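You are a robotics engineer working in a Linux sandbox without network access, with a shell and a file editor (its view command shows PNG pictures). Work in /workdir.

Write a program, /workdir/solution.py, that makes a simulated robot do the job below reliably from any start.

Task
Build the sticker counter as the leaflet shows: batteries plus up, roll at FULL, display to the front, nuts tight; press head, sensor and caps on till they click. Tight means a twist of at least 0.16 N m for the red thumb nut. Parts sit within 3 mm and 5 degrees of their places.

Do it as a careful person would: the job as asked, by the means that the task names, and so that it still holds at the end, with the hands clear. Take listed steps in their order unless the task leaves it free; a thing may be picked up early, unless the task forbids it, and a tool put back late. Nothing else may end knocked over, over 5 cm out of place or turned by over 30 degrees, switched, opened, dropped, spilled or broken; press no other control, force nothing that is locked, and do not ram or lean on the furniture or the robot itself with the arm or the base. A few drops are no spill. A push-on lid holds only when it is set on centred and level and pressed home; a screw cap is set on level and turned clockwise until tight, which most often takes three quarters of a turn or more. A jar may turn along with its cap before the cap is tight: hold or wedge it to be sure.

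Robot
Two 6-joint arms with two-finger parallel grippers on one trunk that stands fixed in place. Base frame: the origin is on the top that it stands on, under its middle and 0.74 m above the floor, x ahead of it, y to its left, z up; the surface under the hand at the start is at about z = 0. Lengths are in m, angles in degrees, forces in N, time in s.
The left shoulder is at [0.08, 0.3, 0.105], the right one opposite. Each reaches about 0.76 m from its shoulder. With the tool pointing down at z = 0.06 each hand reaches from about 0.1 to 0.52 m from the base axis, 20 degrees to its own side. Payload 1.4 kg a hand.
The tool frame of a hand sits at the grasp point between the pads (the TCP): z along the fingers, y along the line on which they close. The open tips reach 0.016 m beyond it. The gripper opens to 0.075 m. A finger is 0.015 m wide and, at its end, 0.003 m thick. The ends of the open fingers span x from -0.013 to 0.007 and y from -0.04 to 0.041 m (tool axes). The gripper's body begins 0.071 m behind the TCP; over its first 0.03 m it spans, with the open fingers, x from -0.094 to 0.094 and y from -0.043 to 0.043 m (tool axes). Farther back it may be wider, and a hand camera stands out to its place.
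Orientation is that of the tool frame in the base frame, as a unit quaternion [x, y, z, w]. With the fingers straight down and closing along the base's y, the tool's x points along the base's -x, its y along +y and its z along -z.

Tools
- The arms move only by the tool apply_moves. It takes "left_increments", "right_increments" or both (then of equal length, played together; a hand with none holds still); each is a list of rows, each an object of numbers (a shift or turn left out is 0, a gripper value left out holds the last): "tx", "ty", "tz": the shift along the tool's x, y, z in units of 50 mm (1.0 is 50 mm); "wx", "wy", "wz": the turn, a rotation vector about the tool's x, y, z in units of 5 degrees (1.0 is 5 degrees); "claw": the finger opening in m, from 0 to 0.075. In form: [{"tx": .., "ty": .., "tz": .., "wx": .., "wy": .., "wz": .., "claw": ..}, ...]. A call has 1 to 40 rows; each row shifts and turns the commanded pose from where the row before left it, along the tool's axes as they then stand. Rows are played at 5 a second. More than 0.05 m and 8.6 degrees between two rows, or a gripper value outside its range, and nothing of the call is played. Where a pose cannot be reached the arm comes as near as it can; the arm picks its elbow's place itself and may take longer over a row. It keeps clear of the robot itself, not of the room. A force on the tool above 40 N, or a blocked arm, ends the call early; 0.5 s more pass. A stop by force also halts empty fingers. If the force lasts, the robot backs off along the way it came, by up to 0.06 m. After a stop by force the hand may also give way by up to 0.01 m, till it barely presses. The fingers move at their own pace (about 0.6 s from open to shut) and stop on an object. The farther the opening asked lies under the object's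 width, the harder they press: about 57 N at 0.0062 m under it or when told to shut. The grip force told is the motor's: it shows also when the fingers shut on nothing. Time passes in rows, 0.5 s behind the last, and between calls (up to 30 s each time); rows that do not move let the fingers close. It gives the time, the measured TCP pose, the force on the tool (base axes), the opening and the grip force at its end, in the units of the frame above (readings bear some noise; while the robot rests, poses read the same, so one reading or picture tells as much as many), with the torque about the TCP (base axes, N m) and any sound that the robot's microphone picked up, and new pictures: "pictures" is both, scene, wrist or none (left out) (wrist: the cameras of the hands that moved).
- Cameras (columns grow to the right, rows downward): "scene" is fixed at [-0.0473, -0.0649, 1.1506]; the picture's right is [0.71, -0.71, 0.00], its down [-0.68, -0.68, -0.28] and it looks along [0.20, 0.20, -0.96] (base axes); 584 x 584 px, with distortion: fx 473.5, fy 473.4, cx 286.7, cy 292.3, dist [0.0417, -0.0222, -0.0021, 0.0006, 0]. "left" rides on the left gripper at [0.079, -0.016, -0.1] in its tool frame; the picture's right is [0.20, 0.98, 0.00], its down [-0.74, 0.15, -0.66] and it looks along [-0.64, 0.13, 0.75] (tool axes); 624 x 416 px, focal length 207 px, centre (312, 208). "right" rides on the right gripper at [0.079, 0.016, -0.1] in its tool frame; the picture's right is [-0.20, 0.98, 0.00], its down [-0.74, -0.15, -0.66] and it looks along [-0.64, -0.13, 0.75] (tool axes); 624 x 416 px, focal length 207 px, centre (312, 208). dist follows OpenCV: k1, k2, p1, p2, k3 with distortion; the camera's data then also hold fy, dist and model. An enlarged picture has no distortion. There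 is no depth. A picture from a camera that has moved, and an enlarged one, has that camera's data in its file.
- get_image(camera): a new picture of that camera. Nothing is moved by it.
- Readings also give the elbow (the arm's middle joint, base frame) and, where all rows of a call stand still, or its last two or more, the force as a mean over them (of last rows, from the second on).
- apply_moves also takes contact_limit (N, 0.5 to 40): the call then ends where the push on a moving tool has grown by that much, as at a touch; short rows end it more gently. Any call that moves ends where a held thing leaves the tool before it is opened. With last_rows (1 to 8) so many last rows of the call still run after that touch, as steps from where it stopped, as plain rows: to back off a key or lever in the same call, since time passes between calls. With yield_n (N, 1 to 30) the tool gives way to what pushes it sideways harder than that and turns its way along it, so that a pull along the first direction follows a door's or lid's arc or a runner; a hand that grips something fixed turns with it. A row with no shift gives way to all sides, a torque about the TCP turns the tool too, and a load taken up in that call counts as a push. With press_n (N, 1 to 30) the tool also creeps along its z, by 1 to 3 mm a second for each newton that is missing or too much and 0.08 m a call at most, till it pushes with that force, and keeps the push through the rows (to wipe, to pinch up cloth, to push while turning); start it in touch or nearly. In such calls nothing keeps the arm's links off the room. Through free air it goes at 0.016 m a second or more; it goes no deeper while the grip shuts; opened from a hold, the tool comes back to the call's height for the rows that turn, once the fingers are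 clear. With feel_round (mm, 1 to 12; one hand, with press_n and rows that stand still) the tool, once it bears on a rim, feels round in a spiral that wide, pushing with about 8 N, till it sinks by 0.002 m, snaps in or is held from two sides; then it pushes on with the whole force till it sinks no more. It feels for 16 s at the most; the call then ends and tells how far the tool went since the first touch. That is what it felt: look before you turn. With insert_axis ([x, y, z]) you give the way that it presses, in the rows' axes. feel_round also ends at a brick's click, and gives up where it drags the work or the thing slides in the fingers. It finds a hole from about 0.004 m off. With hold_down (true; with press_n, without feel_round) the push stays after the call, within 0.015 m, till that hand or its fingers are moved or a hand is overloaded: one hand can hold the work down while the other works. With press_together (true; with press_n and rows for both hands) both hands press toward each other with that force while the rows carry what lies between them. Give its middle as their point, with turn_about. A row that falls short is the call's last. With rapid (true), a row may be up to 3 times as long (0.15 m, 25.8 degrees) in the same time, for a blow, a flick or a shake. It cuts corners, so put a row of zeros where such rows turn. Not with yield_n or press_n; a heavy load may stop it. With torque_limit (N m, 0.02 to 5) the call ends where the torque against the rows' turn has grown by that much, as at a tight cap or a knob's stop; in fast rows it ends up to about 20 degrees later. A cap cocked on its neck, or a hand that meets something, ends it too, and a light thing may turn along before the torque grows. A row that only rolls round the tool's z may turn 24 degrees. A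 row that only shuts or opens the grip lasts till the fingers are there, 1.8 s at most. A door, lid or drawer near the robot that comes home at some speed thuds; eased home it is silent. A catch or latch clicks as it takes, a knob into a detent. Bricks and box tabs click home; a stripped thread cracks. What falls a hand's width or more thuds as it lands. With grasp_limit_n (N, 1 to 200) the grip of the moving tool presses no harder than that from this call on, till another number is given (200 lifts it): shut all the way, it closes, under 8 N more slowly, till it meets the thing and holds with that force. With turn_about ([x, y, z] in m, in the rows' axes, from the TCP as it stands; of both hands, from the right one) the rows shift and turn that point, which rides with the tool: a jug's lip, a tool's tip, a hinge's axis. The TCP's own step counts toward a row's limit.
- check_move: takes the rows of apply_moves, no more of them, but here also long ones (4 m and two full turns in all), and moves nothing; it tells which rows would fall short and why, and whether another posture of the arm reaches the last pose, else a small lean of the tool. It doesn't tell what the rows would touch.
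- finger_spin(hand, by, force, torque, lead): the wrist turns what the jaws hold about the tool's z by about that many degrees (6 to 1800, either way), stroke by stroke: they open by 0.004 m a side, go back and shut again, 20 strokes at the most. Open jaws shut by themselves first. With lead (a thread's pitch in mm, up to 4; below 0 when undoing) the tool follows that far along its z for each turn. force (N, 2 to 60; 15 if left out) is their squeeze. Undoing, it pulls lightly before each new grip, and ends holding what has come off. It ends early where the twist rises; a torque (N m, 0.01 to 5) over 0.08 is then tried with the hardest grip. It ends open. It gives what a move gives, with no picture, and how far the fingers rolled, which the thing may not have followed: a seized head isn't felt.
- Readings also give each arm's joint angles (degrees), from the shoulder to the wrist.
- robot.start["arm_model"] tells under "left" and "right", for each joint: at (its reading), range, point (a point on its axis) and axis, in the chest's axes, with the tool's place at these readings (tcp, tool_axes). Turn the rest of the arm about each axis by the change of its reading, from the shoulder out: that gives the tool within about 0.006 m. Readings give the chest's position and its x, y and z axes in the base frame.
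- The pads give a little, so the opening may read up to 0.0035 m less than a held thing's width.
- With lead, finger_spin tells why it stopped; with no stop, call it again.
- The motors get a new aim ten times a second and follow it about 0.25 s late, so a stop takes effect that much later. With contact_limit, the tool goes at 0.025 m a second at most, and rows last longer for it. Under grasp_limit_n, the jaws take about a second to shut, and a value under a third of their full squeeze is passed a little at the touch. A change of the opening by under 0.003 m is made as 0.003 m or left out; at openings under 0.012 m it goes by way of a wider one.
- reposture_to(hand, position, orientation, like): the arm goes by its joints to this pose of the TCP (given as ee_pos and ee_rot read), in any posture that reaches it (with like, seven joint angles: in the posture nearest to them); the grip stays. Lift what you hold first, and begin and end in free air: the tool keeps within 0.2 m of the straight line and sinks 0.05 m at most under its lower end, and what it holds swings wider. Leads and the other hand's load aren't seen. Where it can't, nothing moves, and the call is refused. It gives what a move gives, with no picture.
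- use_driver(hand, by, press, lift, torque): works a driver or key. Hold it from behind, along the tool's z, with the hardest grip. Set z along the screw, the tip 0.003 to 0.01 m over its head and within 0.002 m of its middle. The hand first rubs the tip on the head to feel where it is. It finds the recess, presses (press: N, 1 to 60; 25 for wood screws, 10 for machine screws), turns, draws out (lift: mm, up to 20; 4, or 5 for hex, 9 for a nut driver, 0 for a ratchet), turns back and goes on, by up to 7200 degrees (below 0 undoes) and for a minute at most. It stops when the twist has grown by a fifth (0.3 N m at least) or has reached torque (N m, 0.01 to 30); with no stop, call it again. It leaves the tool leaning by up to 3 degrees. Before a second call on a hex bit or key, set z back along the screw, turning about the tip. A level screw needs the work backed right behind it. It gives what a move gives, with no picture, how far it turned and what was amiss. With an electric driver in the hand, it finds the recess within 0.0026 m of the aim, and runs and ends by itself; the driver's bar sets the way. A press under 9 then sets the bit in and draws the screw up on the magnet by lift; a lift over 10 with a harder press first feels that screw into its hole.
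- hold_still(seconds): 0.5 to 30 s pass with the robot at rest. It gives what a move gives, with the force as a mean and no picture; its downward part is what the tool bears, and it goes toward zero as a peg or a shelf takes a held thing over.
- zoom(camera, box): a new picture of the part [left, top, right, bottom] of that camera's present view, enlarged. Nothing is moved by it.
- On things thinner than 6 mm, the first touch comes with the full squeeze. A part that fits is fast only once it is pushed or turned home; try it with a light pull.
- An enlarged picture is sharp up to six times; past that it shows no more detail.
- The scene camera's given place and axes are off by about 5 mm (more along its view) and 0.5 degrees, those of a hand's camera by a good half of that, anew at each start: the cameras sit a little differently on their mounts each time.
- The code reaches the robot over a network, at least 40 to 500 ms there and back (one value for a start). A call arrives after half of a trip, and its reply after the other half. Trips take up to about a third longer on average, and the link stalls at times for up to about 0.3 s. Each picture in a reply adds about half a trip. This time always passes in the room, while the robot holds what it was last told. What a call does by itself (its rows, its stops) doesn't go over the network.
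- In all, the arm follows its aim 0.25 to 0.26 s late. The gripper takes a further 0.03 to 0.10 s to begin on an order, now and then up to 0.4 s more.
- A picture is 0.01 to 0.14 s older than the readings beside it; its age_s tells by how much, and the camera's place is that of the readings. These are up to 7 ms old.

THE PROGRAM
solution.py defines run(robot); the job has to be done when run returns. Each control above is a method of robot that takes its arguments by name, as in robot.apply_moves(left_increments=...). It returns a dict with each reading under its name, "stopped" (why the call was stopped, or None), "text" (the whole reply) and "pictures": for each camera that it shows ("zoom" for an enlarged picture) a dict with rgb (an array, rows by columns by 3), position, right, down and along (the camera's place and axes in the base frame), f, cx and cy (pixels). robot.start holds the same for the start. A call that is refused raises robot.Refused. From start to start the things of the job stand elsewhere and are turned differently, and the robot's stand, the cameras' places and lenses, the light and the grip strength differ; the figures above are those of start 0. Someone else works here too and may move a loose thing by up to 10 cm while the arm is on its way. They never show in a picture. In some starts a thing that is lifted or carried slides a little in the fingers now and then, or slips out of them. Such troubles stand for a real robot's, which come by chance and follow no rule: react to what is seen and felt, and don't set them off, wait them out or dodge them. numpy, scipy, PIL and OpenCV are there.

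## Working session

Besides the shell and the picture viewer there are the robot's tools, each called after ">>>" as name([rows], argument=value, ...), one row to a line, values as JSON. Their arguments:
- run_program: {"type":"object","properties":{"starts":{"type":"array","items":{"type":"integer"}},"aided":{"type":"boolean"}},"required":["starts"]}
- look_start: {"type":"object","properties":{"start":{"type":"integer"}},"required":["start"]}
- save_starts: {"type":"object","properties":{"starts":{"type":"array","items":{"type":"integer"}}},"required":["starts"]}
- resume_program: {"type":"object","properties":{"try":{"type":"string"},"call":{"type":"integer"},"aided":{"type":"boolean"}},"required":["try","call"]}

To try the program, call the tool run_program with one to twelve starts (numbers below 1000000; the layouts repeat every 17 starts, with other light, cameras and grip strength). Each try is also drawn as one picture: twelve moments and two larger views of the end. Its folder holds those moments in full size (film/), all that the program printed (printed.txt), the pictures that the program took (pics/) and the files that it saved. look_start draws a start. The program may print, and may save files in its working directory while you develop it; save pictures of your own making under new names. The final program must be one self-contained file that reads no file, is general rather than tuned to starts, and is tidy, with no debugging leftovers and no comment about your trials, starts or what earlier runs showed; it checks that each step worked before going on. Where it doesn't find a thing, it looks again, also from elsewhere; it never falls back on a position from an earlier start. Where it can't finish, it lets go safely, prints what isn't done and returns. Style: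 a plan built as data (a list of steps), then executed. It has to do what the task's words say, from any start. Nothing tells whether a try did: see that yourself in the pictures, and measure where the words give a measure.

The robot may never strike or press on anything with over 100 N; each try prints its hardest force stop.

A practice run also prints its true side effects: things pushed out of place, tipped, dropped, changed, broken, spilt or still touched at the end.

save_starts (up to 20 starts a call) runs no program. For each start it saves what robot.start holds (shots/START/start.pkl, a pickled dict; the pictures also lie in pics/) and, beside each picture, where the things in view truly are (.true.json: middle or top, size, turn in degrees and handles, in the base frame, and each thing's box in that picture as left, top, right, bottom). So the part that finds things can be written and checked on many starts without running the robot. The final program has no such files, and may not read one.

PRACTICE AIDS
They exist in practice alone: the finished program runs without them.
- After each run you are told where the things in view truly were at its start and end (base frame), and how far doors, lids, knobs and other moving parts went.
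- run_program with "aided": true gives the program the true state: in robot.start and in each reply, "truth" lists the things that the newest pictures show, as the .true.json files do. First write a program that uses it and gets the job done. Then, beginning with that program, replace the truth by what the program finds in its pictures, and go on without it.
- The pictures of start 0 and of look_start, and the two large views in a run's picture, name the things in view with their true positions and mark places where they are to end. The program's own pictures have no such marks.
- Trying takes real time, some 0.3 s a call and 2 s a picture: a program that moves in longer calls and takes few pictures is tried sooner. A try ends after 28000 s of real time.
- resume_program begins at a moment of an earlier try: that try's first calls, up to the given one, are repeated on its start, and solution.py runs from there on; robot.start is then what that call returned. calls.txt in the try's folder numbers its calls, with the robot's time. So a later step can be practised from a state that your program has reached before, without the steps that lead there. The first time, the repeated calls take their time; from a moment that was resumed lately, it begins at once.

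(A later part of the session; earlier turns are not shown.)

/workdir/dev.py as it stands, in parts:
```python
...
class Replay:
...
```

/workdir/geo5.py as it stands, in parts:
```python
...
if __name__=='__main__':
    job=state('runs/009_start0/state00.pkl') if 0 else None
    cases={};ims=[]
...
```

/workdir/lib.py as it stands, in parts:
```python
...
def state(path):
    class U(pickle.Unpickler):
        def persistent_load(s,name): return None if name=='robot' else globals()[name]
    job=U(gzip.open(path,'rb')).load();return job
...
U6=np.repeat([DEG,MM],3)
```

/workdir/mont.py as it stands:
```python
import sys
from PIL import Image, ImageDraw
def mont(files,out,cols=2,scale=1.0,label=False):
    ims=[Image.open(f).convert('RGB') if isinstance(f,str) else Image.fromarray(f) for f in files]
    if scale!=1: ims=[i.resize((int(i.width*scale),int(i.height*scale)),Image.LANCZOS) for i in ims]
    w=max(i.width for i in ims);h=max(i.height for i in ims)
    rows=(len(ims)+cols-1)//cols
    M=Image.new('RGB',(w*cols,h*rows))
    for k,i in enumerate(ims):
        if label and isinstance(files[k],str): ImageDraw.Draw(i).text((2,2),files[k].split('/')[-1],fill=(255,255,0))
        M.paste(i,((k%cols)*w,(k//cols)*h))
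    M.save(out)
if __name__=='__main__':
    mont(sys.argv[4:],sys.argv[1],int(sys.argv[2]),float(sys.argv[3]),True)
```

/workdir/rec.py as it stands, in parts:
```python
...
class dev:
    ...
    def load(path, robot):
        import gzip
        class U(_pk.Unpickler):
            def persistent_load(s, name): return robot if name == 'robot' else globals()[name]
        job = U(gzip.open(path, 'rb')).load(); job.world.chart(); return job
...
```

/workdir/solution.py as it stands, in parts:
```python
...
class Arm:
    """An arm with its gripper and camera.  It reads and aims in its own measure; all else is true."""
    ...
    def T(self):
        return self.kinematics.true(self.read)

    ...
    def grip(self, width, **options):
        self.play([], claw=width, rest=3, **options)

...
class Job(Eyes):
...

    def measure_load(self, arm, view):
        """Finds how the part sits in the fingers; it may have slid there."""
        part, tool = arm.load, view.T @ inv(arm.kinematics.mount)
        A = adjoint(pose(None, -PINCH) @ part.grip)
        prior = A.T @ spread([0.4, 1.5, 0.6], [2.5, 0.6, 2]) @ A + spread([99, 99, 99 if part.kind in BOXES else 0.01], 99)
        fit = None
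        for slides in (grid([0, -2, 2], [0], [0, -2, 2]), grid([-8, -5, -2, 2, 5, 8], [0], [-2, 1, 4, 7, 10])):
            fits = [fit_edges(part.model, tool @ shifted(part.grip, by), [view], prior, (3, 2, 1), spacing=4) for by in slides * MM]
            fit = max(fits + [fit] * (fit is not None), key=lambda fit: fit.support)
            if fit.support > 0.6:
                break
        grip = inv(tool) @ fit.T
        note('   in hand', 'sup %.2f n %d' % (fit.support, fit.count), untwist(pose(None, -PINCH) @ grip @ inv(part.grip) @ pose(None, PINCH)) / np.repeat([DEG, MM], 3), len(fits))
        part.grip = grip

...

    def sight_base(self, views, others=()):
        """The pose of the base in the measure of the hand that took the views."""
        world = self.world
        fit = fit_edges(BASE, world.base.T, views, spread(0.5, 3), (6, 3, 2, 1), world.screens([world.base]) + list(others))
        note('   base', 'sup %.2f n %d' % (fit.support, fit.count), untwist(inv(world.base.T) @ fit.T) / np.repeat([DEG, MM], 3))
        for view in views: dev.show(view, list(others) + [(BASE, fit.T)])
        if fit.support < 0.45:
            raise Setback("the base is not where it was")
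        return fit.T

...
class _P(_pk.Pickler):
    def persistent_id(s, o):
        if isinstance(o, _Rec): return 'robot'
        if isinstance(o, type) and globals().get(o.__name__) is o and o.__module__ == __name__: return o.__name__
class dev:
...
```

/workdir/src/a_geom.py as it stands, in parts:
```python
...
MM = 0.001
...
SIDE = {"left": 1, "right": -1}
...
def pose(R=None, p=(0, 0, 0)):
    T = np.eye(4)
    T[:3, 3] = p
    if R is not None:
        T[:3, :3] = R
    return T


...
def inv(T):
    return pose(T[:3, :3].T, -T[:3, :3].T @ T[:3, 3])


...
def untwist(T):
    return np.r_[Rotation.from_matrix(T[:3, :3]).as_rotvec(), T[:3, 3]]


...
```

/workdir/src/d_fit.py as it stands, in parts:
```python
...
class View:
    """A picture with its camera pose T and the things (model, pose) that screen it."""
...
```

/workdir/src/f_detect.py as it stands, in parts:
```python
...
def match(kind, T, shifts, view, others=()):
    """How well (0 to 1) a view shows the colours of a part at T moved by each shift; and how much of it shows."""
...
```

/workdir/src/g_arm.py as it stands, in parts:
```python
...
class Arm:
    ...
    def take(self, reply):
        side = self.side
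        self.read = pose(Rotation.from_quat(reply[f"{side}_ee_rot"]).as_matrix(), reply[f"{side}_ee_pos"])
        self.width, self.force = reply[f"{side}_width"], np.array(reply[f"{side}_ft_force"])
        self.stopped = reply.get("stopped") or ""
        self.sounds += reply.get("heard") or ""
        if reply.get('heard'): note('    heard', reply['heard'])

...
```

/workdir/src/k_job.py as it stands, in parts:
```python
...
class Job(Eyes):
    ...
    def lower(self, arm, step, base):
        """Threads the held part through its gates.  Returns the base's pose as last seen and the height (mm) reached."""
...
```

View /workdir/v/a.png

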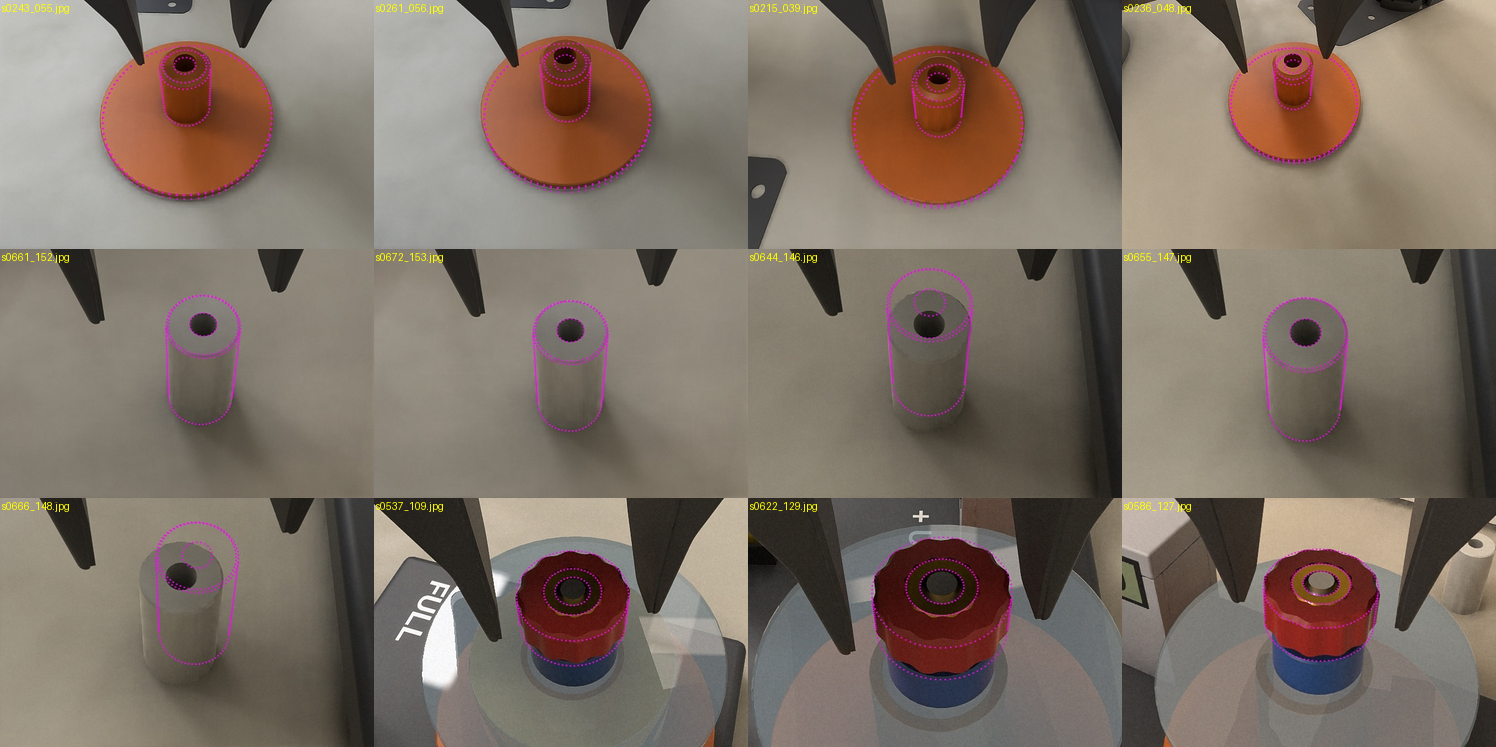

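```bash
cd /workdir; for s in 24 25 33; do echo == $s; sed -n '1,/state 0/p' runs/017_start$s/notes.txt | grep -v "route\|display\|mount" | sed 's/  */ /g; s/found //; s/\[ /[/g' | tr '\n' ';' | cut -c1-2300; echo; done; sed -n '/BATTERY 2/,/SETBACK/p' runs/017_start19/notes.txt | grep -v "route\|contact_limit" | sed 's/  */ /g; s/\[ /[/g' | cut -c1-120 | head -48
```

```text
== 24
[40] base [229.7 -29.1] 1.66 lllrrrr [1. 3. 5. 1. 3. 12. 2.];[40] platter [422.8 292.7] 0.82;[40] platter [126.6 134.7] 0.82;[40] flange [397.1 -190.8] 0.91;[40] flange [286.3 -205.8] 0.90;[40] roll [314.2 355.3] 0.77;[40] head [423.7 -366.3] 0.60;[40] sensor [393.9 115.6] 0.79;[40] nut [415.7 177.3] 0.63;[40] nut [468.6 156.5] 0.57;[40] battery [493.9 -210.4] 0.95;[40] battery [121.5 -138.3] 0.90;[40] core [432.5 41.3] 0.82;[40] bush [289.5 210.4] 0.88;[40] bush [284.8 158.6] 0.85;[40] cap [209.9 -202.7] 0.93;[40] cap [408.9 -451. ] 0.93;[40] cap [209.4 -158.9] 0.89;[40] roller [469. -80.8] 0.83;[40] roller [191.5 -264.1] 0.80;[40] roller [178.3 -397.3] 0.74;[40] look at [423.7 -366.3 31. ] right;[43] inspect head [423.7 -366.3] 0.60 -> 0.37 [-4.3 -0.8];[43] look at [468.6 156.5 6.5] left;[47] inspect nut [468.6 156.5] 0.57 -> 0.53 [1.8 -1.2];[47] look at [452.5 627.5 20. ] left;[50] look at [52.5 -10. 20. ] None;[50] look at [120. 662.5 20. ] None;[50] look at [467.5 -400. 20. ] right;[54] look at [302.5 605. 20. ] left;[58] look at [452.5 747.5 20. ] left;[61] look at [40. -552.5 20. ] None;[61] look at [627.5 -197.5 20. ] right;[65] look at [42.5 725. 20. ] None;[65] look at [505. -550. 20.] None;[65] look at [547.5 220. 20. ] left;[69] look at [242.5 -552.5 20. ] None;[69] look at [137.5 -557.5 20. ] None;[69] look at [357.5 -555. 20. ] None;[69] look at [607.5 -550. 20. ] right;[73] state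 0 cpu 189 mem 340;

== 25
[46] base [352.6 -248.6] -88.9 llrrrrrrrr [1. 1. 3. 1. 2. 1. 5. 3. 15. 6.];[46] platter [371.2 189.8] 0.83;[46] platter [211.8 91.9] 0.81;[46] flange [177.1 -300.6] 0.87;[46] flange [386.3 -485.8] 0.87;[46] roll [498.1 56.5] 0.75;[46] head [491.7 -417.7] 0.70;[46] sensor [238.5 -154.9] 0.74;[46] nut [468.1 -156.6] 0.69;[46] nut [480.3 -226.3] 0.64;[46] battery [278.6 -462.7] 0.95;[46] battery [451.9 -671.6] 0.92;[46] core [248.4 -47. ] 0.75;[46] bush [167.1 -194.1] 0.85;[46] bush [312.6 8.6] 0.81;[46] cap [210.2 -407.8] 0.87;[46] cap [91.4 -447.4] 0.82;[46] cap [522.7 -632.1] 0.79;[46] roller [548.3 -592.3] 0.59;[46] look at [548.3 -592.3 18. ] right;[49] inspect roller [548.3 -592.3] 0.59 -> 0.82 [0.3 -3.7];[49] look at [92.5 -652.5 20. ] None;[49] look at [47.5 2.5 20. ] None;[49] look at [445. 445. 20.] left;[53] look at [270. 440. 20.] left;[56] look at [110. 715. 20.] None;[56] look at [540. 37.5 20. ] left;[59] look at [450. 342.5 20. ] left;[62] look at [450. -767.5 20. ] right;[66] look at [570. -622.5 20. ] right;[69] look at [177.5 -847.5 20. ] right;[72] roller [78.1 -639.4] 0.52;[72] look at [78.1 -639.4 18. ] right;[75] inspect roller [78.1 -639.4] 0.52 -> 0.80 [7.4 -0.6];[75] look at [247.5 -627.5 20. ] right;[78] look at [507.5 -455. 20. ] right;[81] look at [460. 672.5 20. ] None;[81] look at [512.5 -295. 20. ] right;[84] head [491.7 -417.7] 43.2 evidence 6.1;[84] state 0 cpu 116 mem 379;

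== 33
[40] base [275.5 3.8] 1.98 llllrrrr [0. 0. 2. 0. 2. 4. 19. 2.];[40] platter [418. 301.2] 0.83;[40] platter [335.8 168.3] 0.81;[40] flange [409.3 -166.1] 0.90;[40] flange [522.8 -334.4] 0.90;[40] roll [399.1 417.5] 0.77;[40] head [231.8 -210.1] 0.66;[40] sensor [312.7 295.7] 0.75;[40] nut [478.6 182. ] 0.65;[40] nut [503.3 -5.2] 0.46;[40] battery [262.3 -447.3] 0.96;[40] core [138.4 191.2] 0.66;[40] bush [319.9 357.4] 0.85;[40] bush [226.7 336.1] 0.78;[40] cap [283.3 -144.8] 0.89;[40] cap [315.3 -193.3] 0.89;[40] cap [188.5 -428.6] 0.89;[40] roller [284.8 -402.4] 0.84;[40] roller [234.3 -367. ] 0.83;[40] roller [410.2 -425.3] 0.78;[40] look at [503.3 -5.2 6.5] right;[43] inspect nut [503.3 -5.2] 0.46 -> 0.76 [0.6 1.3];[43] look at [450. 635. 20.] left;[47] look at [50. -10. 20.] None;[47] look at [447.5 742.5 20. ] left;[50] look at [432.5 455. 20. ] left;[53] look at [255. 597.5 20. ] left;[56] look at [242.5 817.5 20. ] left;[59] look at [495. -550. 20.] None;[59] look at [377.5 -550. 20. ] None;[59] look at [87.5 745. 20. ] None;[59] look at [117.5 -555. 20. ] None;[59] look at [262.5 -550. 20. ] None;[59] look at [605. -545. 20.] right;[63] look at [642.5 -200. 20. ] right;[66] look at [642.5 237.5 20. ] left;[70] look at [50. 897.5 20. ] None;[70] look at [231.8 -210.1 40. ] right;[74] head [231.8 -210.1] -63.8 evidence -3.5;[74] state 0 cpu 107 mem 358;

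[85] BATTERY 2
[85] direct right 4.0 [-7. -75. -180.]
[87] hover 0.95 sup 0.66 [1. 1. -0.6] [-0.2 -0.1 -0. ]
[91] settled 2 [-0.4 0.3 -1.2] bias [-0.3 -0.2 -0.8]
[92] gripped 13.3 moved [-0.2 -0.4 -1.2] F [-2.6 0.7 -0.1]
[97] in hand sup 0.73 n 341 [0.4 -0.1 0.1 0.8 0.1 -0.5] 9
[97] base sup 0.68 n 495 [0.9 0.1 0.2 -0.1 0.3 3.1]
[100] in hand sup 0.74 n 337 [-0.1 -0.4 -0. 0. 0. -0.1] 9
[100] base sup 0.68 n 513 [1. 0.2 0.3 -0.4 0.7 4. ]
[106] settled 5 [-0.1 0.6 0.2] bias [0.5 -0.1 1.1]
[106] over 47.9 [-0. -0.7] tilt [0.2 0.1] F [-1. -0.7 0.1] w 13.3
[107] stopped at 47.1 [0.2 -1.3] tilt [0.2 0.2] F [0.2 0.5 0.3] w 13.3
[109] in hand sup 0.72 n 339 [-0. -0. -0. 0.1 0. -0.1] 9
[109] base sup 0.70 n 489 [1. 0.2 0.2 0.2 0.1 3.7]
[109] seen 47.4 [-0.5 -0.7] tilt [0.2 0.3] F [0.2 0.5 0.3] w 13.3
[112] in hand sup 0.73 n 339 [-0. 0. -0. 0. 0. -0.] 9
[112] base sup 0.70 n 492 [1. 0.2 0.1 0.3 0.1 3.9]
[112] settled 0 [-0.1 -0.3 -0.8] bias [-0.1 -0.2 -0.7]
[112] over 48.9 [0. 0.2] tilt [0.1 0.1] F [0.7 1. 0.4] w 13.3
[113] stopped at 47.4 [-0.8 -0.4] tilt [0.2 0.2] F [-1. -0.9 0.6] w 13.3
[115] in hand sup 0.73 n 353 [-0. 0. -0. -0.1 -0. 0.1] 9
[115] base sup 0.69 n 491 [1. 0.1 0.2 0.3 0.5 3.6]
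[115] seen 47.7 [-0.8 -0.7] tilt [0.2 0.2] F [-1. -0.9 0.6] w 13.3
[116] settled 0 [0. 0.2 -0. ] bias [0. 0.1 -0. ]
[116] over 48.1 [-0.2 -0.1] tilt [0.2 -0. ] F [-0.9 -1. -0.7] w 13.3
[117] stopped at 48.2 [-0.3 -0.5] tilt [0.2 -0. ] F [-1. -2.1 -0.5] w 13.3
[119] in hand sup 0.74 n 340 [-0. -0. -0. 0.1 0. -0.1] 9
[119] base sup 0.68 n 496 [1. 0.2 0.1 0.3 0. 3.5]
[119] seen 48.4 [-0.3 -0.1] tilt [0.2 -0. ] F [-1. -2.1 -0.5] w 13.3
[120] settled 0 [0.2 0. -0.3] bias [0.1 0. -0.2]
[120] over 48.4 [-0.3 -0. ] tilt [0.2 -0. ] F [-0.6 -1.4 -1. ] w 13.3
[121] stopped at 47.9 [-0.1 -0.4] tilt [0.1 0.1] F [-1.4 -1. -0.3] w 13.3
[123] in hand sup 0.73 n 340 [-0. -0. -0. -0. -0. 0.] 9
[123] base sup 0.69 n 495 [1. 0.2 0.1 0.4 -0. 3.7]
[123] seen 47.7 [-0.2 -0.4] tilt [0.1 0.2] F [-1.4 -1. -0.3] w 13.3
[124] right {'press_n': 10, 'feel_round': 9} F [-2. -4.7 10.1]
[127] felt to 45.6 [-0.8 3.4] tilt [-2.2 1.7] F [0.3 -0.9 5.9] w 13.3
[134] settled 5 [0.3 -0.6 1.5] bias [0.1 -8. 2.8]
[134] over 46.5 [-1.7 2.1] tilt [1.7 -1.9] F [0.7 1.2 1.5] w 13.3
[135] stopped at 46.5 [-0.7 2.2] tilt [1.1 -2.2] F [-0.6 -0.4 -1.5] w 13.3
[137] in hand sup 0.38 n 367 [-0.1 -4.5 -0. 2. 0.2 -1.9] 30
[137] base sup 0.68 n 524 [1. 0.3 0.2 -0.3 0.4 3.4]
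[137] seen 49.0 [-1.2 1.4] tilt [5.5 -2. ] F [-0.6 -0.4 -1.5] w 13.3
[144] settled 5 [-0.3 -0.9 -0.8] bias [-2.3 -8.7 -2.3]
[144] over 48.9 [0.6 2.8] tilt [-0.5 -2.3] F [0. 2. 2.9] w 13.3
[145] stopped at 49.3 [2.5 1.8] tilt [-1.1 -2.2] F [-0.5 -0.5 0.3] w 13.3
[147] in hand sup 0.41 n 362 [-0.2 -4.1 -0. -1.8 -0.1 0.7] 30
[147] base sup 0.67 n 537 [1. 0.3 0.1 0.9 0.3 3.4]
```

```bash
cd /workdir; f(){ ls runs/017_start$1/s$2_*.jpg; }; python3 mont.py v/a.png 3 0.8 $(f 19 0109) $(f 19 0119 | tail -1) $(f 19 0137 | tail -1) $(f 19 0157 | tail -1) $(ls runs/017_start19/s020*.jpg | tail -1); sed -n '/^.147/,/SETBACK/p' runs/017_start19/notes.txt | grep "seen\|felt\|pushed" | sed 's/  */ /g; s/\[ /[/g' | cut -c1-60 | tr '\n' ';'
```

```text
[147] seen 47.9 [-2.8 1.9] tilt [3.1 -2. ] F [-0.5 -0.5 0.3];[156] seen 48.7 [-1.2 0.5] tilt [2.2 -2.3] F [-0.6 -1.4 -0.2;[166] seen 37.2 [0.4 0.5] tilt [1.1 -1.4] F [0.7 -0.6 0.2] w;[169] pushed to 36.8 [0.1 0.2] tilt [1.1 -1.7] F [-0.6 -3.2 ;[179] seen 39.0 [1.3 -0.1] tilt [-0.7 0.3] F [-1.2 -1.5 -0.1;[189] seen 41.3 [1.4 0.4] tilt [-1.4 -0.2] F [-0.1 -2.1 -0.6;[199] seen 38.7 [1.2 0.6] tilt [-0.4 -1. ] F [0.3 0.5 0.4] w;[209] seen 39.8 [1.4 0.8] tilt [-0.9 -1.1] F [1.1 1.9 2.6] w;[210] felt to 29.2 [0.7 -0.4] tilt [4.9 1.7] F [-0.9 -2.4 -0;ls: cannot access 'runs/017_start19/s0157_*.jpg': No such file or directory
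```

View /workdir/v/a.png

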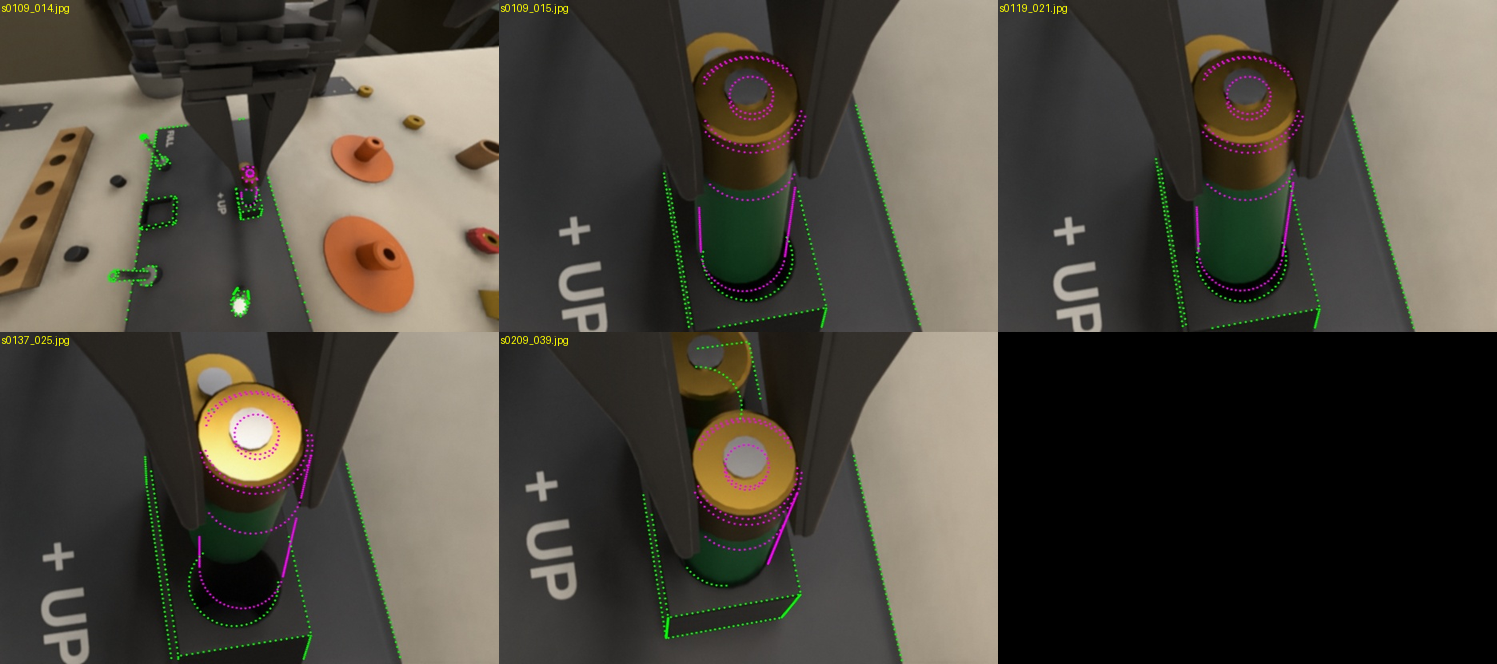

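```bash
cd /workdir; cat > t.py <<'E'
from lib import *
d='runs/017_start19';j=state(d+'/state02.pkl');st,log=load(d,False)
A={a.side:a for a in j.arms};np.set_printoptions(precision=2)
for i,(n,kw,r) in enumerate(log[:140]):
    if 'left_ee_pos' in r:
        for a in j.arms: a.take(r)
    if n in('zoom','get_image') and i>84:
        a=A[kw['camera']];p=list(r['pictures'].values())[0];v=View(dict(p,rgb=np.zeros((416,624,3))))
        print(i+1,n,untwist(inv(a.read)@v.told@inv(a.kinematics.told_mount))/U6,p.get('age_s'),round(p['f']))
print(log[108][2].keys(),log[108][2]['text'][:600],log[108][2]['pictures'])
E
python3 t.py
```

```text
87 zoom [-0.03  0.03 -0.05 -0.48 -0.92  0.44] 0.112 1231
96 get_image [-0.06  0.03 -0.02 -1.52  0.15  0.83] 0.096 207
97 zoom [-0.07  0.03 -0.02 -1.53  0.16  0.83] 0.094 1243
99 get_image [ 0.   -0.08 -0.02 -1.29  0.08 -0.49] 0.114 207
100 zoom [ 0.03 -0.06 -0.03 -1.43  0.03 -0.71] 0.113 1231
108 get_image [ 0.01 -0.1  -0.03 -1.23  0.38 -0.4 ] 0.09 207
109 zoom [ 0.01 -0.1  -0.03 -1.23  0.38 -0.4 ] 0.109 1243
111 get_image [-0.08 -0.13  0.01 -1.52  0.47 -0.11] 0.092 207
112 zoom [-0.08 -0.14  0.   -1.53  0.48 -0.12] 0.09 1243
114 get_image [ 0.01 -0.01  0.09 -1.03  0.16 -0.  ] 0.115 207
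115 zoom [ 0.01 -0.01  0.09 -1.03  0.16 -0.  ] 0.09 1243
118 get_image [-0.07  0.06  0.05 -1.2   0.18 -0.41] 0.085 207
119 zoom [-0.07  0.07  0.05 -1.2   0.18 -0.41] 0.084 1243
122 get_image [-0.   -0.06 -0.05 -1.31  0.37 -0.43] 0.089 207
123 zoom [-0.   -0.06 -0.05 -1.3   0.37 -0.53] 0.087 1243
136 get_image [-0.02 -0.12  0.1  -1.16  0.46 -0.11] 0.094 207
137 zoom [-0.01 -0.12  0.1  -1.16  0.46 -0.11] 0.102 1231
dict_keys(['stopped', 'text', '6.00 times; it has an f, cx and cy of its own', 'pictures']) 6.00 times; it has an f, cx and cy of its own {'zoom': {'position': array([0.36, 0.11, 0.21]), 'right': array([-0.2 , -0.98, -0.07]), 'down': array([-0.83,  0.13,  0.54]), 'along': array([-0.52,  0.16, -0.84]), 'f': 1243.1, 'cx': 312.0, 'cy': 349.0, 'age_s': 0.109, 'file': 'runs/017_start19/pics/131_zoom.png'}}
```

```bash
cd /workdir; cat > t.py <<'E'
from lib import *
np.set_printoptions(precision=2)
def P(r,s): return pose(Rotation.from_quat(r[s+'_ee_rot']).as_matrix(),r[s+'_ee_pos'])
def C(p): return View(dict(p,rgb=np.zeros((4,6,3)))).T
for k in (17,18,19,21,22,24,25):
    st,log=load(f'runs/017_start{k}',False);last=st;M={s:[] for s in SIDE}
    for n,kw,r in log:
        if 'left_ee_pos' in r: last=r
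        if n in('zoom','get_image'): s=kw['camera'];M[s].append(inv(P(last,s))@C(list(r['pictures'].values())[0]))
    for s in SIDE:
        M0=inv(P(st,s))@C(st['pictures'][s]);x=np.array([untwist(m@inv(M0))/U6 for m in M[s]])
        print(k,s,'start',M0[:3,3]/MM,'mean',np.mean([m[:3,3] for m in M[s]],0)/MM,'d',x.mean(0),'sd',x.std(0))
# idle hand's reading noise
st,log=load('runs/017_start19',False)
print(np.array([r['left_ee_pos'] for n,kw,r in log[90:135] if 'right_increments' in kw])[:12]*1000)
print(repr(st['pictures']['left']['position']*1000),st['left_ee_rot'],st['pictures']['left']['right'].tolist())
E
python3 t.py
```

```text
17 left start [ 78.17 -16.68 -99.46] mean [ 78.47 -16.21 -99.47] d [ 0.02 -0.06 -0.05  0.22  0.51 -0.09] sd [0.06 0.07 0.06 0.25 0.37 0.24]
17 right start [  79.63   16.34 -100.26] mean [  79.09   16.41 -100.07] d [-0.07 -0.02 -0.02 -0.58  0.21  0.19] sd [0.06 0.07 0.06 0.68 0.51 0.28]
18 left start [ 78.77 -16.68 -99.47] mean [ 78.79 -16.52 -99.51] d [ 0.03 -0.02 -0.02  0.    0.14 -0.04] sd [0.06 0.06 0.05 0.37 0.28 0.26]
18 right start [  78.4    17.13 -100.2 ] mean [ 78.19  16.65 -99.86] d [ 0.04 -0.   -0.   -0.22 -0.55  0.32] sd [0.07 0.06 0.06 0.42 0.48 0.26]
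19 left start [ 78.47 -16.48 -99.55] mean [ 78.5  -16.16 -99.5 ] d [-0.01 -0.03 -0.01 -0.01  0.35  0.01] sd [0.06 0.05 0.06 0.3  0.3  0.18]
19 right start [ 79.07  16.28 -99.91] mean [  78.78   16.38 -100.07] d [-0.01 -0.01  0.01 -0.31  0.11 -0.17] sd [0.05 0.06 0.05 0.7  0.48 0.3 ]
21 left start [ 78.87 -16.98 -99.26] mean [ 78.59 -16.88 -99.31] d [ 0.05  0.05 -0.04 -0.19  0.07  0.02] sd [0.06 0.06 0.1  0.38 0.35 0.17]
21 right start [ 81.02  17.8  -98.34] mean [ 80.79  16.9  -98.29] d [-0.13 -0.02  0.03 -0.26 -0.73  0.06] sd [0.05 0.07 0.04 0.76 0.54 0.28]
22 left start [ 78.37 -16.78 -99.57] mean [ 78.52 -16.32 -99.44] d [0.06 0.01 0.01 0.16 0.35 0.15] sd [0.05 0.05 0.05 0.25 0.32 0.19]
22 right start [ 79.56  15.98 -99.7 ] mean [ 79.02  16.06 -99.99] d [-0.07  0.01 -0.04 -0.54  0.25 -0.25] sd [0.06 0.05 0.06 0.38 0.69 0.19]
24 left start [ 78.07 -16.78 -99.44] mean [ 78.57 -16.07 -99.24] d [ 0.07 -0.    0.02  0.48  0.57  0.21] sd [0.07 0.07 0.05 0.43 0.36 0.16]
24 right start [  79.56   15.78 -100.05] mean [  79.37   16.73 -100.09] d [ 0.02  0.01  0.02 -0.17  0.88 -0.04] sd [0.06 0.05 0.05 0.47 0.65 0.28]
25 left start [ 78.07 -16.78 -99.5 ] mean [ 78.64 -16.43 -99.46] d [0.09 0.08 0.06 0.69 0.11 0.18] sd [0.07 0.1  0.05 0.27 0.31 0.27]
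25 right start [ 79.24  16.57 -99.92] mean [ 79.12  16.35 -99.98] d [-0.02 -0.01  0.07 -0.12 -0.29 -0.08] sd [0.1  0.1  0.06 0.51 0.59 0.28]
[[222.  311.5 170.2]
 [222.  311.5 170.2]
 [222.  311.5 170.2]
 [222.  311.5 170.2]
 [222.  311.5 170.2]
 [222.  311.5 170.2]
 [222.  311.5 170.2]
 [222.  311.5 170.2]
 [222.  311.5 170.2]
 [222.  311.5 170.2]
 [222.  311.5 170.2]
 [222.  311.5 170.2]]
array([319.7, 281.2, 231.9]) [-0.002, 1.0, -0.002, 0.002] [-0.2064, 0.9784, -0.0047]
```

```bash
cd /workdir; cat > st.py <<'E'
import sys,glob,re,collections,numpy as np
np.set_printoptions(precision=2,suppress=True,linewidth=220)
S=collections.defaultdict(lambda:collections.defaultdict(list))
def nums(l): return [float(x) for x in re.findall(r'-?\d+\.?\d*(?:e[-+]?\d+)?',l.split('] ',1)[1])]
for f in sorted(glob.glob(f'runs/{sys.argv[1]}_*/notes.txt')):
    kind=None
    for l in open(f):
        m=re.match(r'\[\d+\] ([A-Z ]+?)( \d)?$',l.strip())
        if m: kind=m.group(1).split()[-1].lower();S[kind]['pecks'].append(0);continue
        if kind is None or '] ' not in l: continue
        w=l.split()
        if len(w)<3: continue
        if w[1]=='stopped' and w[2]=='at': S[kind]['pecks'][-1]+=1
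        elif w[1]=='hover': S[kind]['hover'].append(nums(l)[0]);S[kind]['hsup'].append(nums(l)[1]);S[kind]['hz'].append(nums(l)[4])
        elif w[1]=='in': S[kind]['hand'].append(nums(l)[0])
        elif w[1]=='base' and w[2]=='sup': S[kind]['base'].append(nums(l)[0])
        elif w[1]=='placed': x=nums(l);S[kind]['psup'].append(x[0]);S[kind]['pcol'].append(x[2]);S[kind]['pz'].append(x[5])
        elif w[1]=='gripped': S[kind]['w'].append(nums(l)[0])
keys=sys.argv[2].split(',') if len(sys.argv)>2 else None
for kind,d in S.items():
    print(kind,'pecks',''.join('%x'%min(p,15) for p in d['pecks']),' '.join(f"{k} {np.min(v):.2g}/{np.percentile(v,15):.2g}/{np.median(v):.2g}/{np.max(v):.3g}" for k,v in d.items() if k!='pecks' and v and (not keys or k in keys)))
E
python3 st.py 017; grep -h "stroke " runs/017_start{17,25}/notes.txt | sed 's/  */ /g; s/\[ /[/g' | awk '{printf "%s:%s:%s ", $3,$5,$7}'; echo; grep -h "strokes" runs/017_start*/notes.txt | sed 's/  */ /g' | cut -d' ' -f3- | tr '\n' ';'
```

```text
battery pecks 12101e21221113232440 hover 0.7/0.95/0.98/0.99 hsup 0.6/0.65/0.72/0.79 hz -2.2/-0.54/0.7/6.5 w 13/13/13/13.4 hand 0.38/0.73/0.77/0.85 base 0.57/0.67/0.7/0.77 psup 0.6/0.74/0.77/0.82 pcol 0.04/0.11/0.33/0.78 pz 0.7/1.1/1.4/2.2
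sensor pecks 1121111111 hover 0.7/0.8/0.82/0.89 hsup 0.63/0.64/0.67/0.79 hz -2.7/-2.4/-0.3/1.3 w 21/21/21/25 hand 0.6/0.63/0.68/0.77 base 0.33/0.63/0.7/0.78 psup 0.63/0.66/0.7/0.77 pcol 0.83/0.86/0.88/0.89 pz -0.5/-0.38/-0.2/2
head pecks 1111102111 hover 0.44/0.54/0.64/0.91 hsup 0.46/0.48/0.66/0.73 hz -2.7/-1.6/-0.2/2.1 w 30/30/54/54.6 hand 0.73/0.75/0.76/0.82 base 0.69/0.72/0.76/0.79 psup 0.67/0.72/0.78/0.85 pcol 0.68/0.8/0.88/0.95 pz -0.5/-0.2/0/0.6
bush pecks 1110110111111111111 hover 0.68/0.81/0.83/0.93 hsup 0.64/0.7/0.71/0.75 hz -1.6/-1.2/0.4/4.4 w 0/26/27/27 hand 0.69/0.76/0.78/0.83 base 0.44/0.65/0.71/0.8 psup 0.62/0.63/0.65/0.77 pcol 0.08/0.77/0.81/0.89 pz -1.7/-1.3/-0.7/0.1
platter pecks 11111110011101111 hover 0.01/0.27/0.7/0.77 hsup 0.03/0.3/0.68/0.73 hz -2.1/-0.9/0/6.9 w 23/23/23/23.8 hand 0.63/0.63/0.68/0.73 base 0.64/0.68/0.72/0.83 psup 0.3/0.65/0.68/0.71 pcol 0.43/0.71/0.77/0.8 pz -5.7/-0.42/0.05/2.2
roll pecks 1111111 hover 0.65/0.69/0.73/0.74 hsup 0.69/0.72/0.78/0.8 hz -1.3/-0.79/-0.1/6.1 w 56/57/57/57.5 hand 0.7/0.76/0.77/0.8 base 0.68/0.68/0.74/0.82 psup 0.75/0.8/0.81/0.83 pcol 0/0.32/0.46/0.75 pz -3.6/-0.63/0.2/0.6
core pecks 1111111 hover 0.78/0.82/0.84/0.86 hsup 0.78/0.78/0.81/0.82 hz -1.3/-1.2/-1.1/2.9 w 30/30/30/30.7 hand 0.61/0.65/0.67/0.73 base 0.48/0.59/0.67/0.83 psup 0.29/0.66/0.75/0.78 pcol 0.65/0.69/0.76/0.83 pz -5/-2/-1.2/-0.7
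flange pecks 11111111111111 hover 0/0.78/0.88/0.9 hsup 0/0.67/0.69/0.75 hz -2.1/-1.6/-0.5/6.1 w 22/22/23/22.9 hand 0.56/0.65/0.7/0.77 base 0.65/0.67/0.73/0.83 psup 0.5/0.71/0.75/0.81 pcol 0.44/0.62/0.76/0.85 pz -12/-2/-1.3/-0.1
nut pecks 11216234113121 hover 0.49/0.54/0.6/0.67 hsup 0.45/0.5/0.54/0.6 hz 0.1/0.8/1.5/3.1 w 26/26/26/26.7 hand 0.39/0.43/0.51/0.57 base 0.54/0.62/0.68/0.82 psup 0.13/0.43/0.49/0.58 pcol 0/0.19/0.46/0.74 pz -0.6/1.8/5.6/11.7
roller pecks 111111141120110200111 hover 0/0.091/0.79/0.91 hsup 0.03/0.35/0.66/0.72 hz -2.1/-0.76/0/6.2 w 16/16/17/17.3 hand 0.53/0.68/0.74/0.78 base 0.48/0.57/0.69/0.78 psup 0.64/0.7/0.74/0.78 pcol 0/0.082/0.64/0.93 pz -0.1/0.32/0.9/2.6
cap pecks 111113111111111211112 hover 0.93/0.94/0.94/0.96 hsup 0.65/0.66/0.68/0.76 hz -2.5/-1.1/0/4.9 w 14/14/14/14 hand 0.5/0.56/0.63/0.75 base 0.32/0.56/0.67/0.83 psup 0.54/0.63/0.66/0.68 pcol 0.23/0.55/0.65/0.92 pz -9.4/0.085/0.5/2.5
28:94.8:25.9 28:92.8:26.0 28:91.1:26.4 28:91.6:26.6 28:90.7:26.6 28:90.2:26.4 28:89.3:25.7 28:87.8:26.4 28:88.2:26.6 21:87.6:26.6 4:86.5:26.2 18:94.8:26.3 18:93.4:26.5 18:93.0:26.4 18:92.8:26.4 18:92.8:26.4 18:92.0:26.4 18:91.7:26.5 18:91.0:26.5 18:90.9:26.5 18:90.3:26.5 18:89.6:26.6 18:89.1:26.6 18:88.2:26.6 18:88.0:26.6 18:87.4:26.6 6:86.9:26.6 2:86.8:26.6 28:96.0:26.2 28:94.3:25.9 28:92.2:26.5 28:91.4:26.6 28:90.0:26.6 28:89.3:26.2 28:88.8:25.7 28:87.7:26.3 28:87.4:26.4 28:86.7:26.6 6:85.9:26.6 2:86.6:26.5 28:93.6:25.9 28:92.5:26.2 28:91.5:26.5 28:90.5:26.6 28:90.0:26.6 28:89.2:26.5 28:89.0:25.9 28:87.8:26.2 28:86.6:26.4 22:85.8:26.6 0:85.9:26.0 
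left 0 [ 94.1 -129.9];left 10 [ 30.3 -113.7];left 0 [ 95.7 -128.3];left 5 [ 56. -136.];left 0 [ 58.3 -165.7];left 5 [ 79.4 -144.6];right 20 [186. 50.];left 5 [ 61.6 -162.4];right 0 [135.9 -88.1];right 0 [ 105.7 -118.3];left 5 [ 73.8 -150.2];right 0 [147.1 -76.9];left 0 [ 46.9 -177.1];left 10 [ 29.8 -114.2];
```

```bash
cd /workdir; ls runs/017_start17 | grep -v "jpg\|state"; cp -r src old/src_017; cat > grab.py <<'E'
# replays a run with its own code and keeps the inputs of the close-range measurements
import sys,pickle,copy,os
from dev import *
d=sys.argv[1];src=open(sys.argv[2]).read();G={'__name__':'sol'};exec(src,G)
dev=G['dev'];dev.show=lambda *a:0;dev.save=lambda *a:0
r=Replay(d);job=dev.load(d+'/state00.pkl',r);r.i=job.calls;OUT=[];Job=G['Job'];Arm=G['Arm']
_p=Arm.picture
def picture(s,around=None):
    v=_p(s,around);v.rec=dict(pic=list(r.log[r.i-1][2]['pictures'].values())[0],read=s.read.copy(),width=s.width,side=s.side,call=r.i);return v
Arm.picture=picture
def snap(): return dict(base=job.world.base.T.copy(),parts=[(p.kind,p.T.copy(),p.seat,p.grip) for p in job.world.parts],subject=job.world.parts.index(job.subject) if job.subject in job.world.parts else None)
def wrap(owner,name,f):
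    old=owner[name] if isinstance(owner,dict) else getattr(owner,name)
    def new(*a,**k):
        x=f(*a,**k)
        if x: OUT.append(dict(x,**snap()))
        return old(*a,**k)
    owner.__setitem__(name,new) if isinstance(owner,dict) else setattr(owner,name,new)
wrap(G,'observe',lambda kind,T,view,span,others=():sys._getframe(2).f_code.co_name=='pick' and dict(tag='hover',kind=kind,T=T,views=[view.rec]))
wrap(Job,'measure_load',lambda s,arm,view:dict(tag='load',kind=arm.load.kind,grip=arm.load.grip.copy(),views=[view.rec]))
wrap(Job,'sight_base',lambda s,views,others=():dict(tag='base',kind=job.subject and job.subject.kind,views=[v.rec for v in views]))
dev.resume=lambda robot:job
try: G['_run'](r)
except BaseException as e: print(d,'end',repr(e)[:80],r.i,len(r.log))
pickle.dump(OUT,open(d+'/close.pkl','wb'));print(d,len(OUT))
E
cp solution.py old/sol017.py; time (for s in 17 18 19 21 22 24 25 26 29 33; do echo runs/017_start$s; done | OMP_NUM_THREADS=1 xargs -P2 -I{} python3 grab.py {} old/sol017.py 2>&1 | grep "^runs\|Error")
```

```text
calls.txt
film
film.png
notes.txt
pics
printed.txt
rec.pkl
solution.py
runs/017_start17 113
runs/017_start18 109
runs/017_start21 end Setback('the bush slipped out of the fingers') 180 180
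runs/017_start21 31
runs/017_start22 end Setback('there is no clear way') 268 268
runs/017_start22 49
runs/017_start19 181
runs/017_start25 end End('call 555: apply_moves recorded, get_image asked') 555 759
runs/017_start25 83
runs/017_start24 121
runs/017_start26 end Setback('there is no clear way') 255 255
runs/017_start26 43
runs/017_start33 115
runs/017_start29 127
real	9m22.450s
user	17m24.824s
sys	0m16.100s
```

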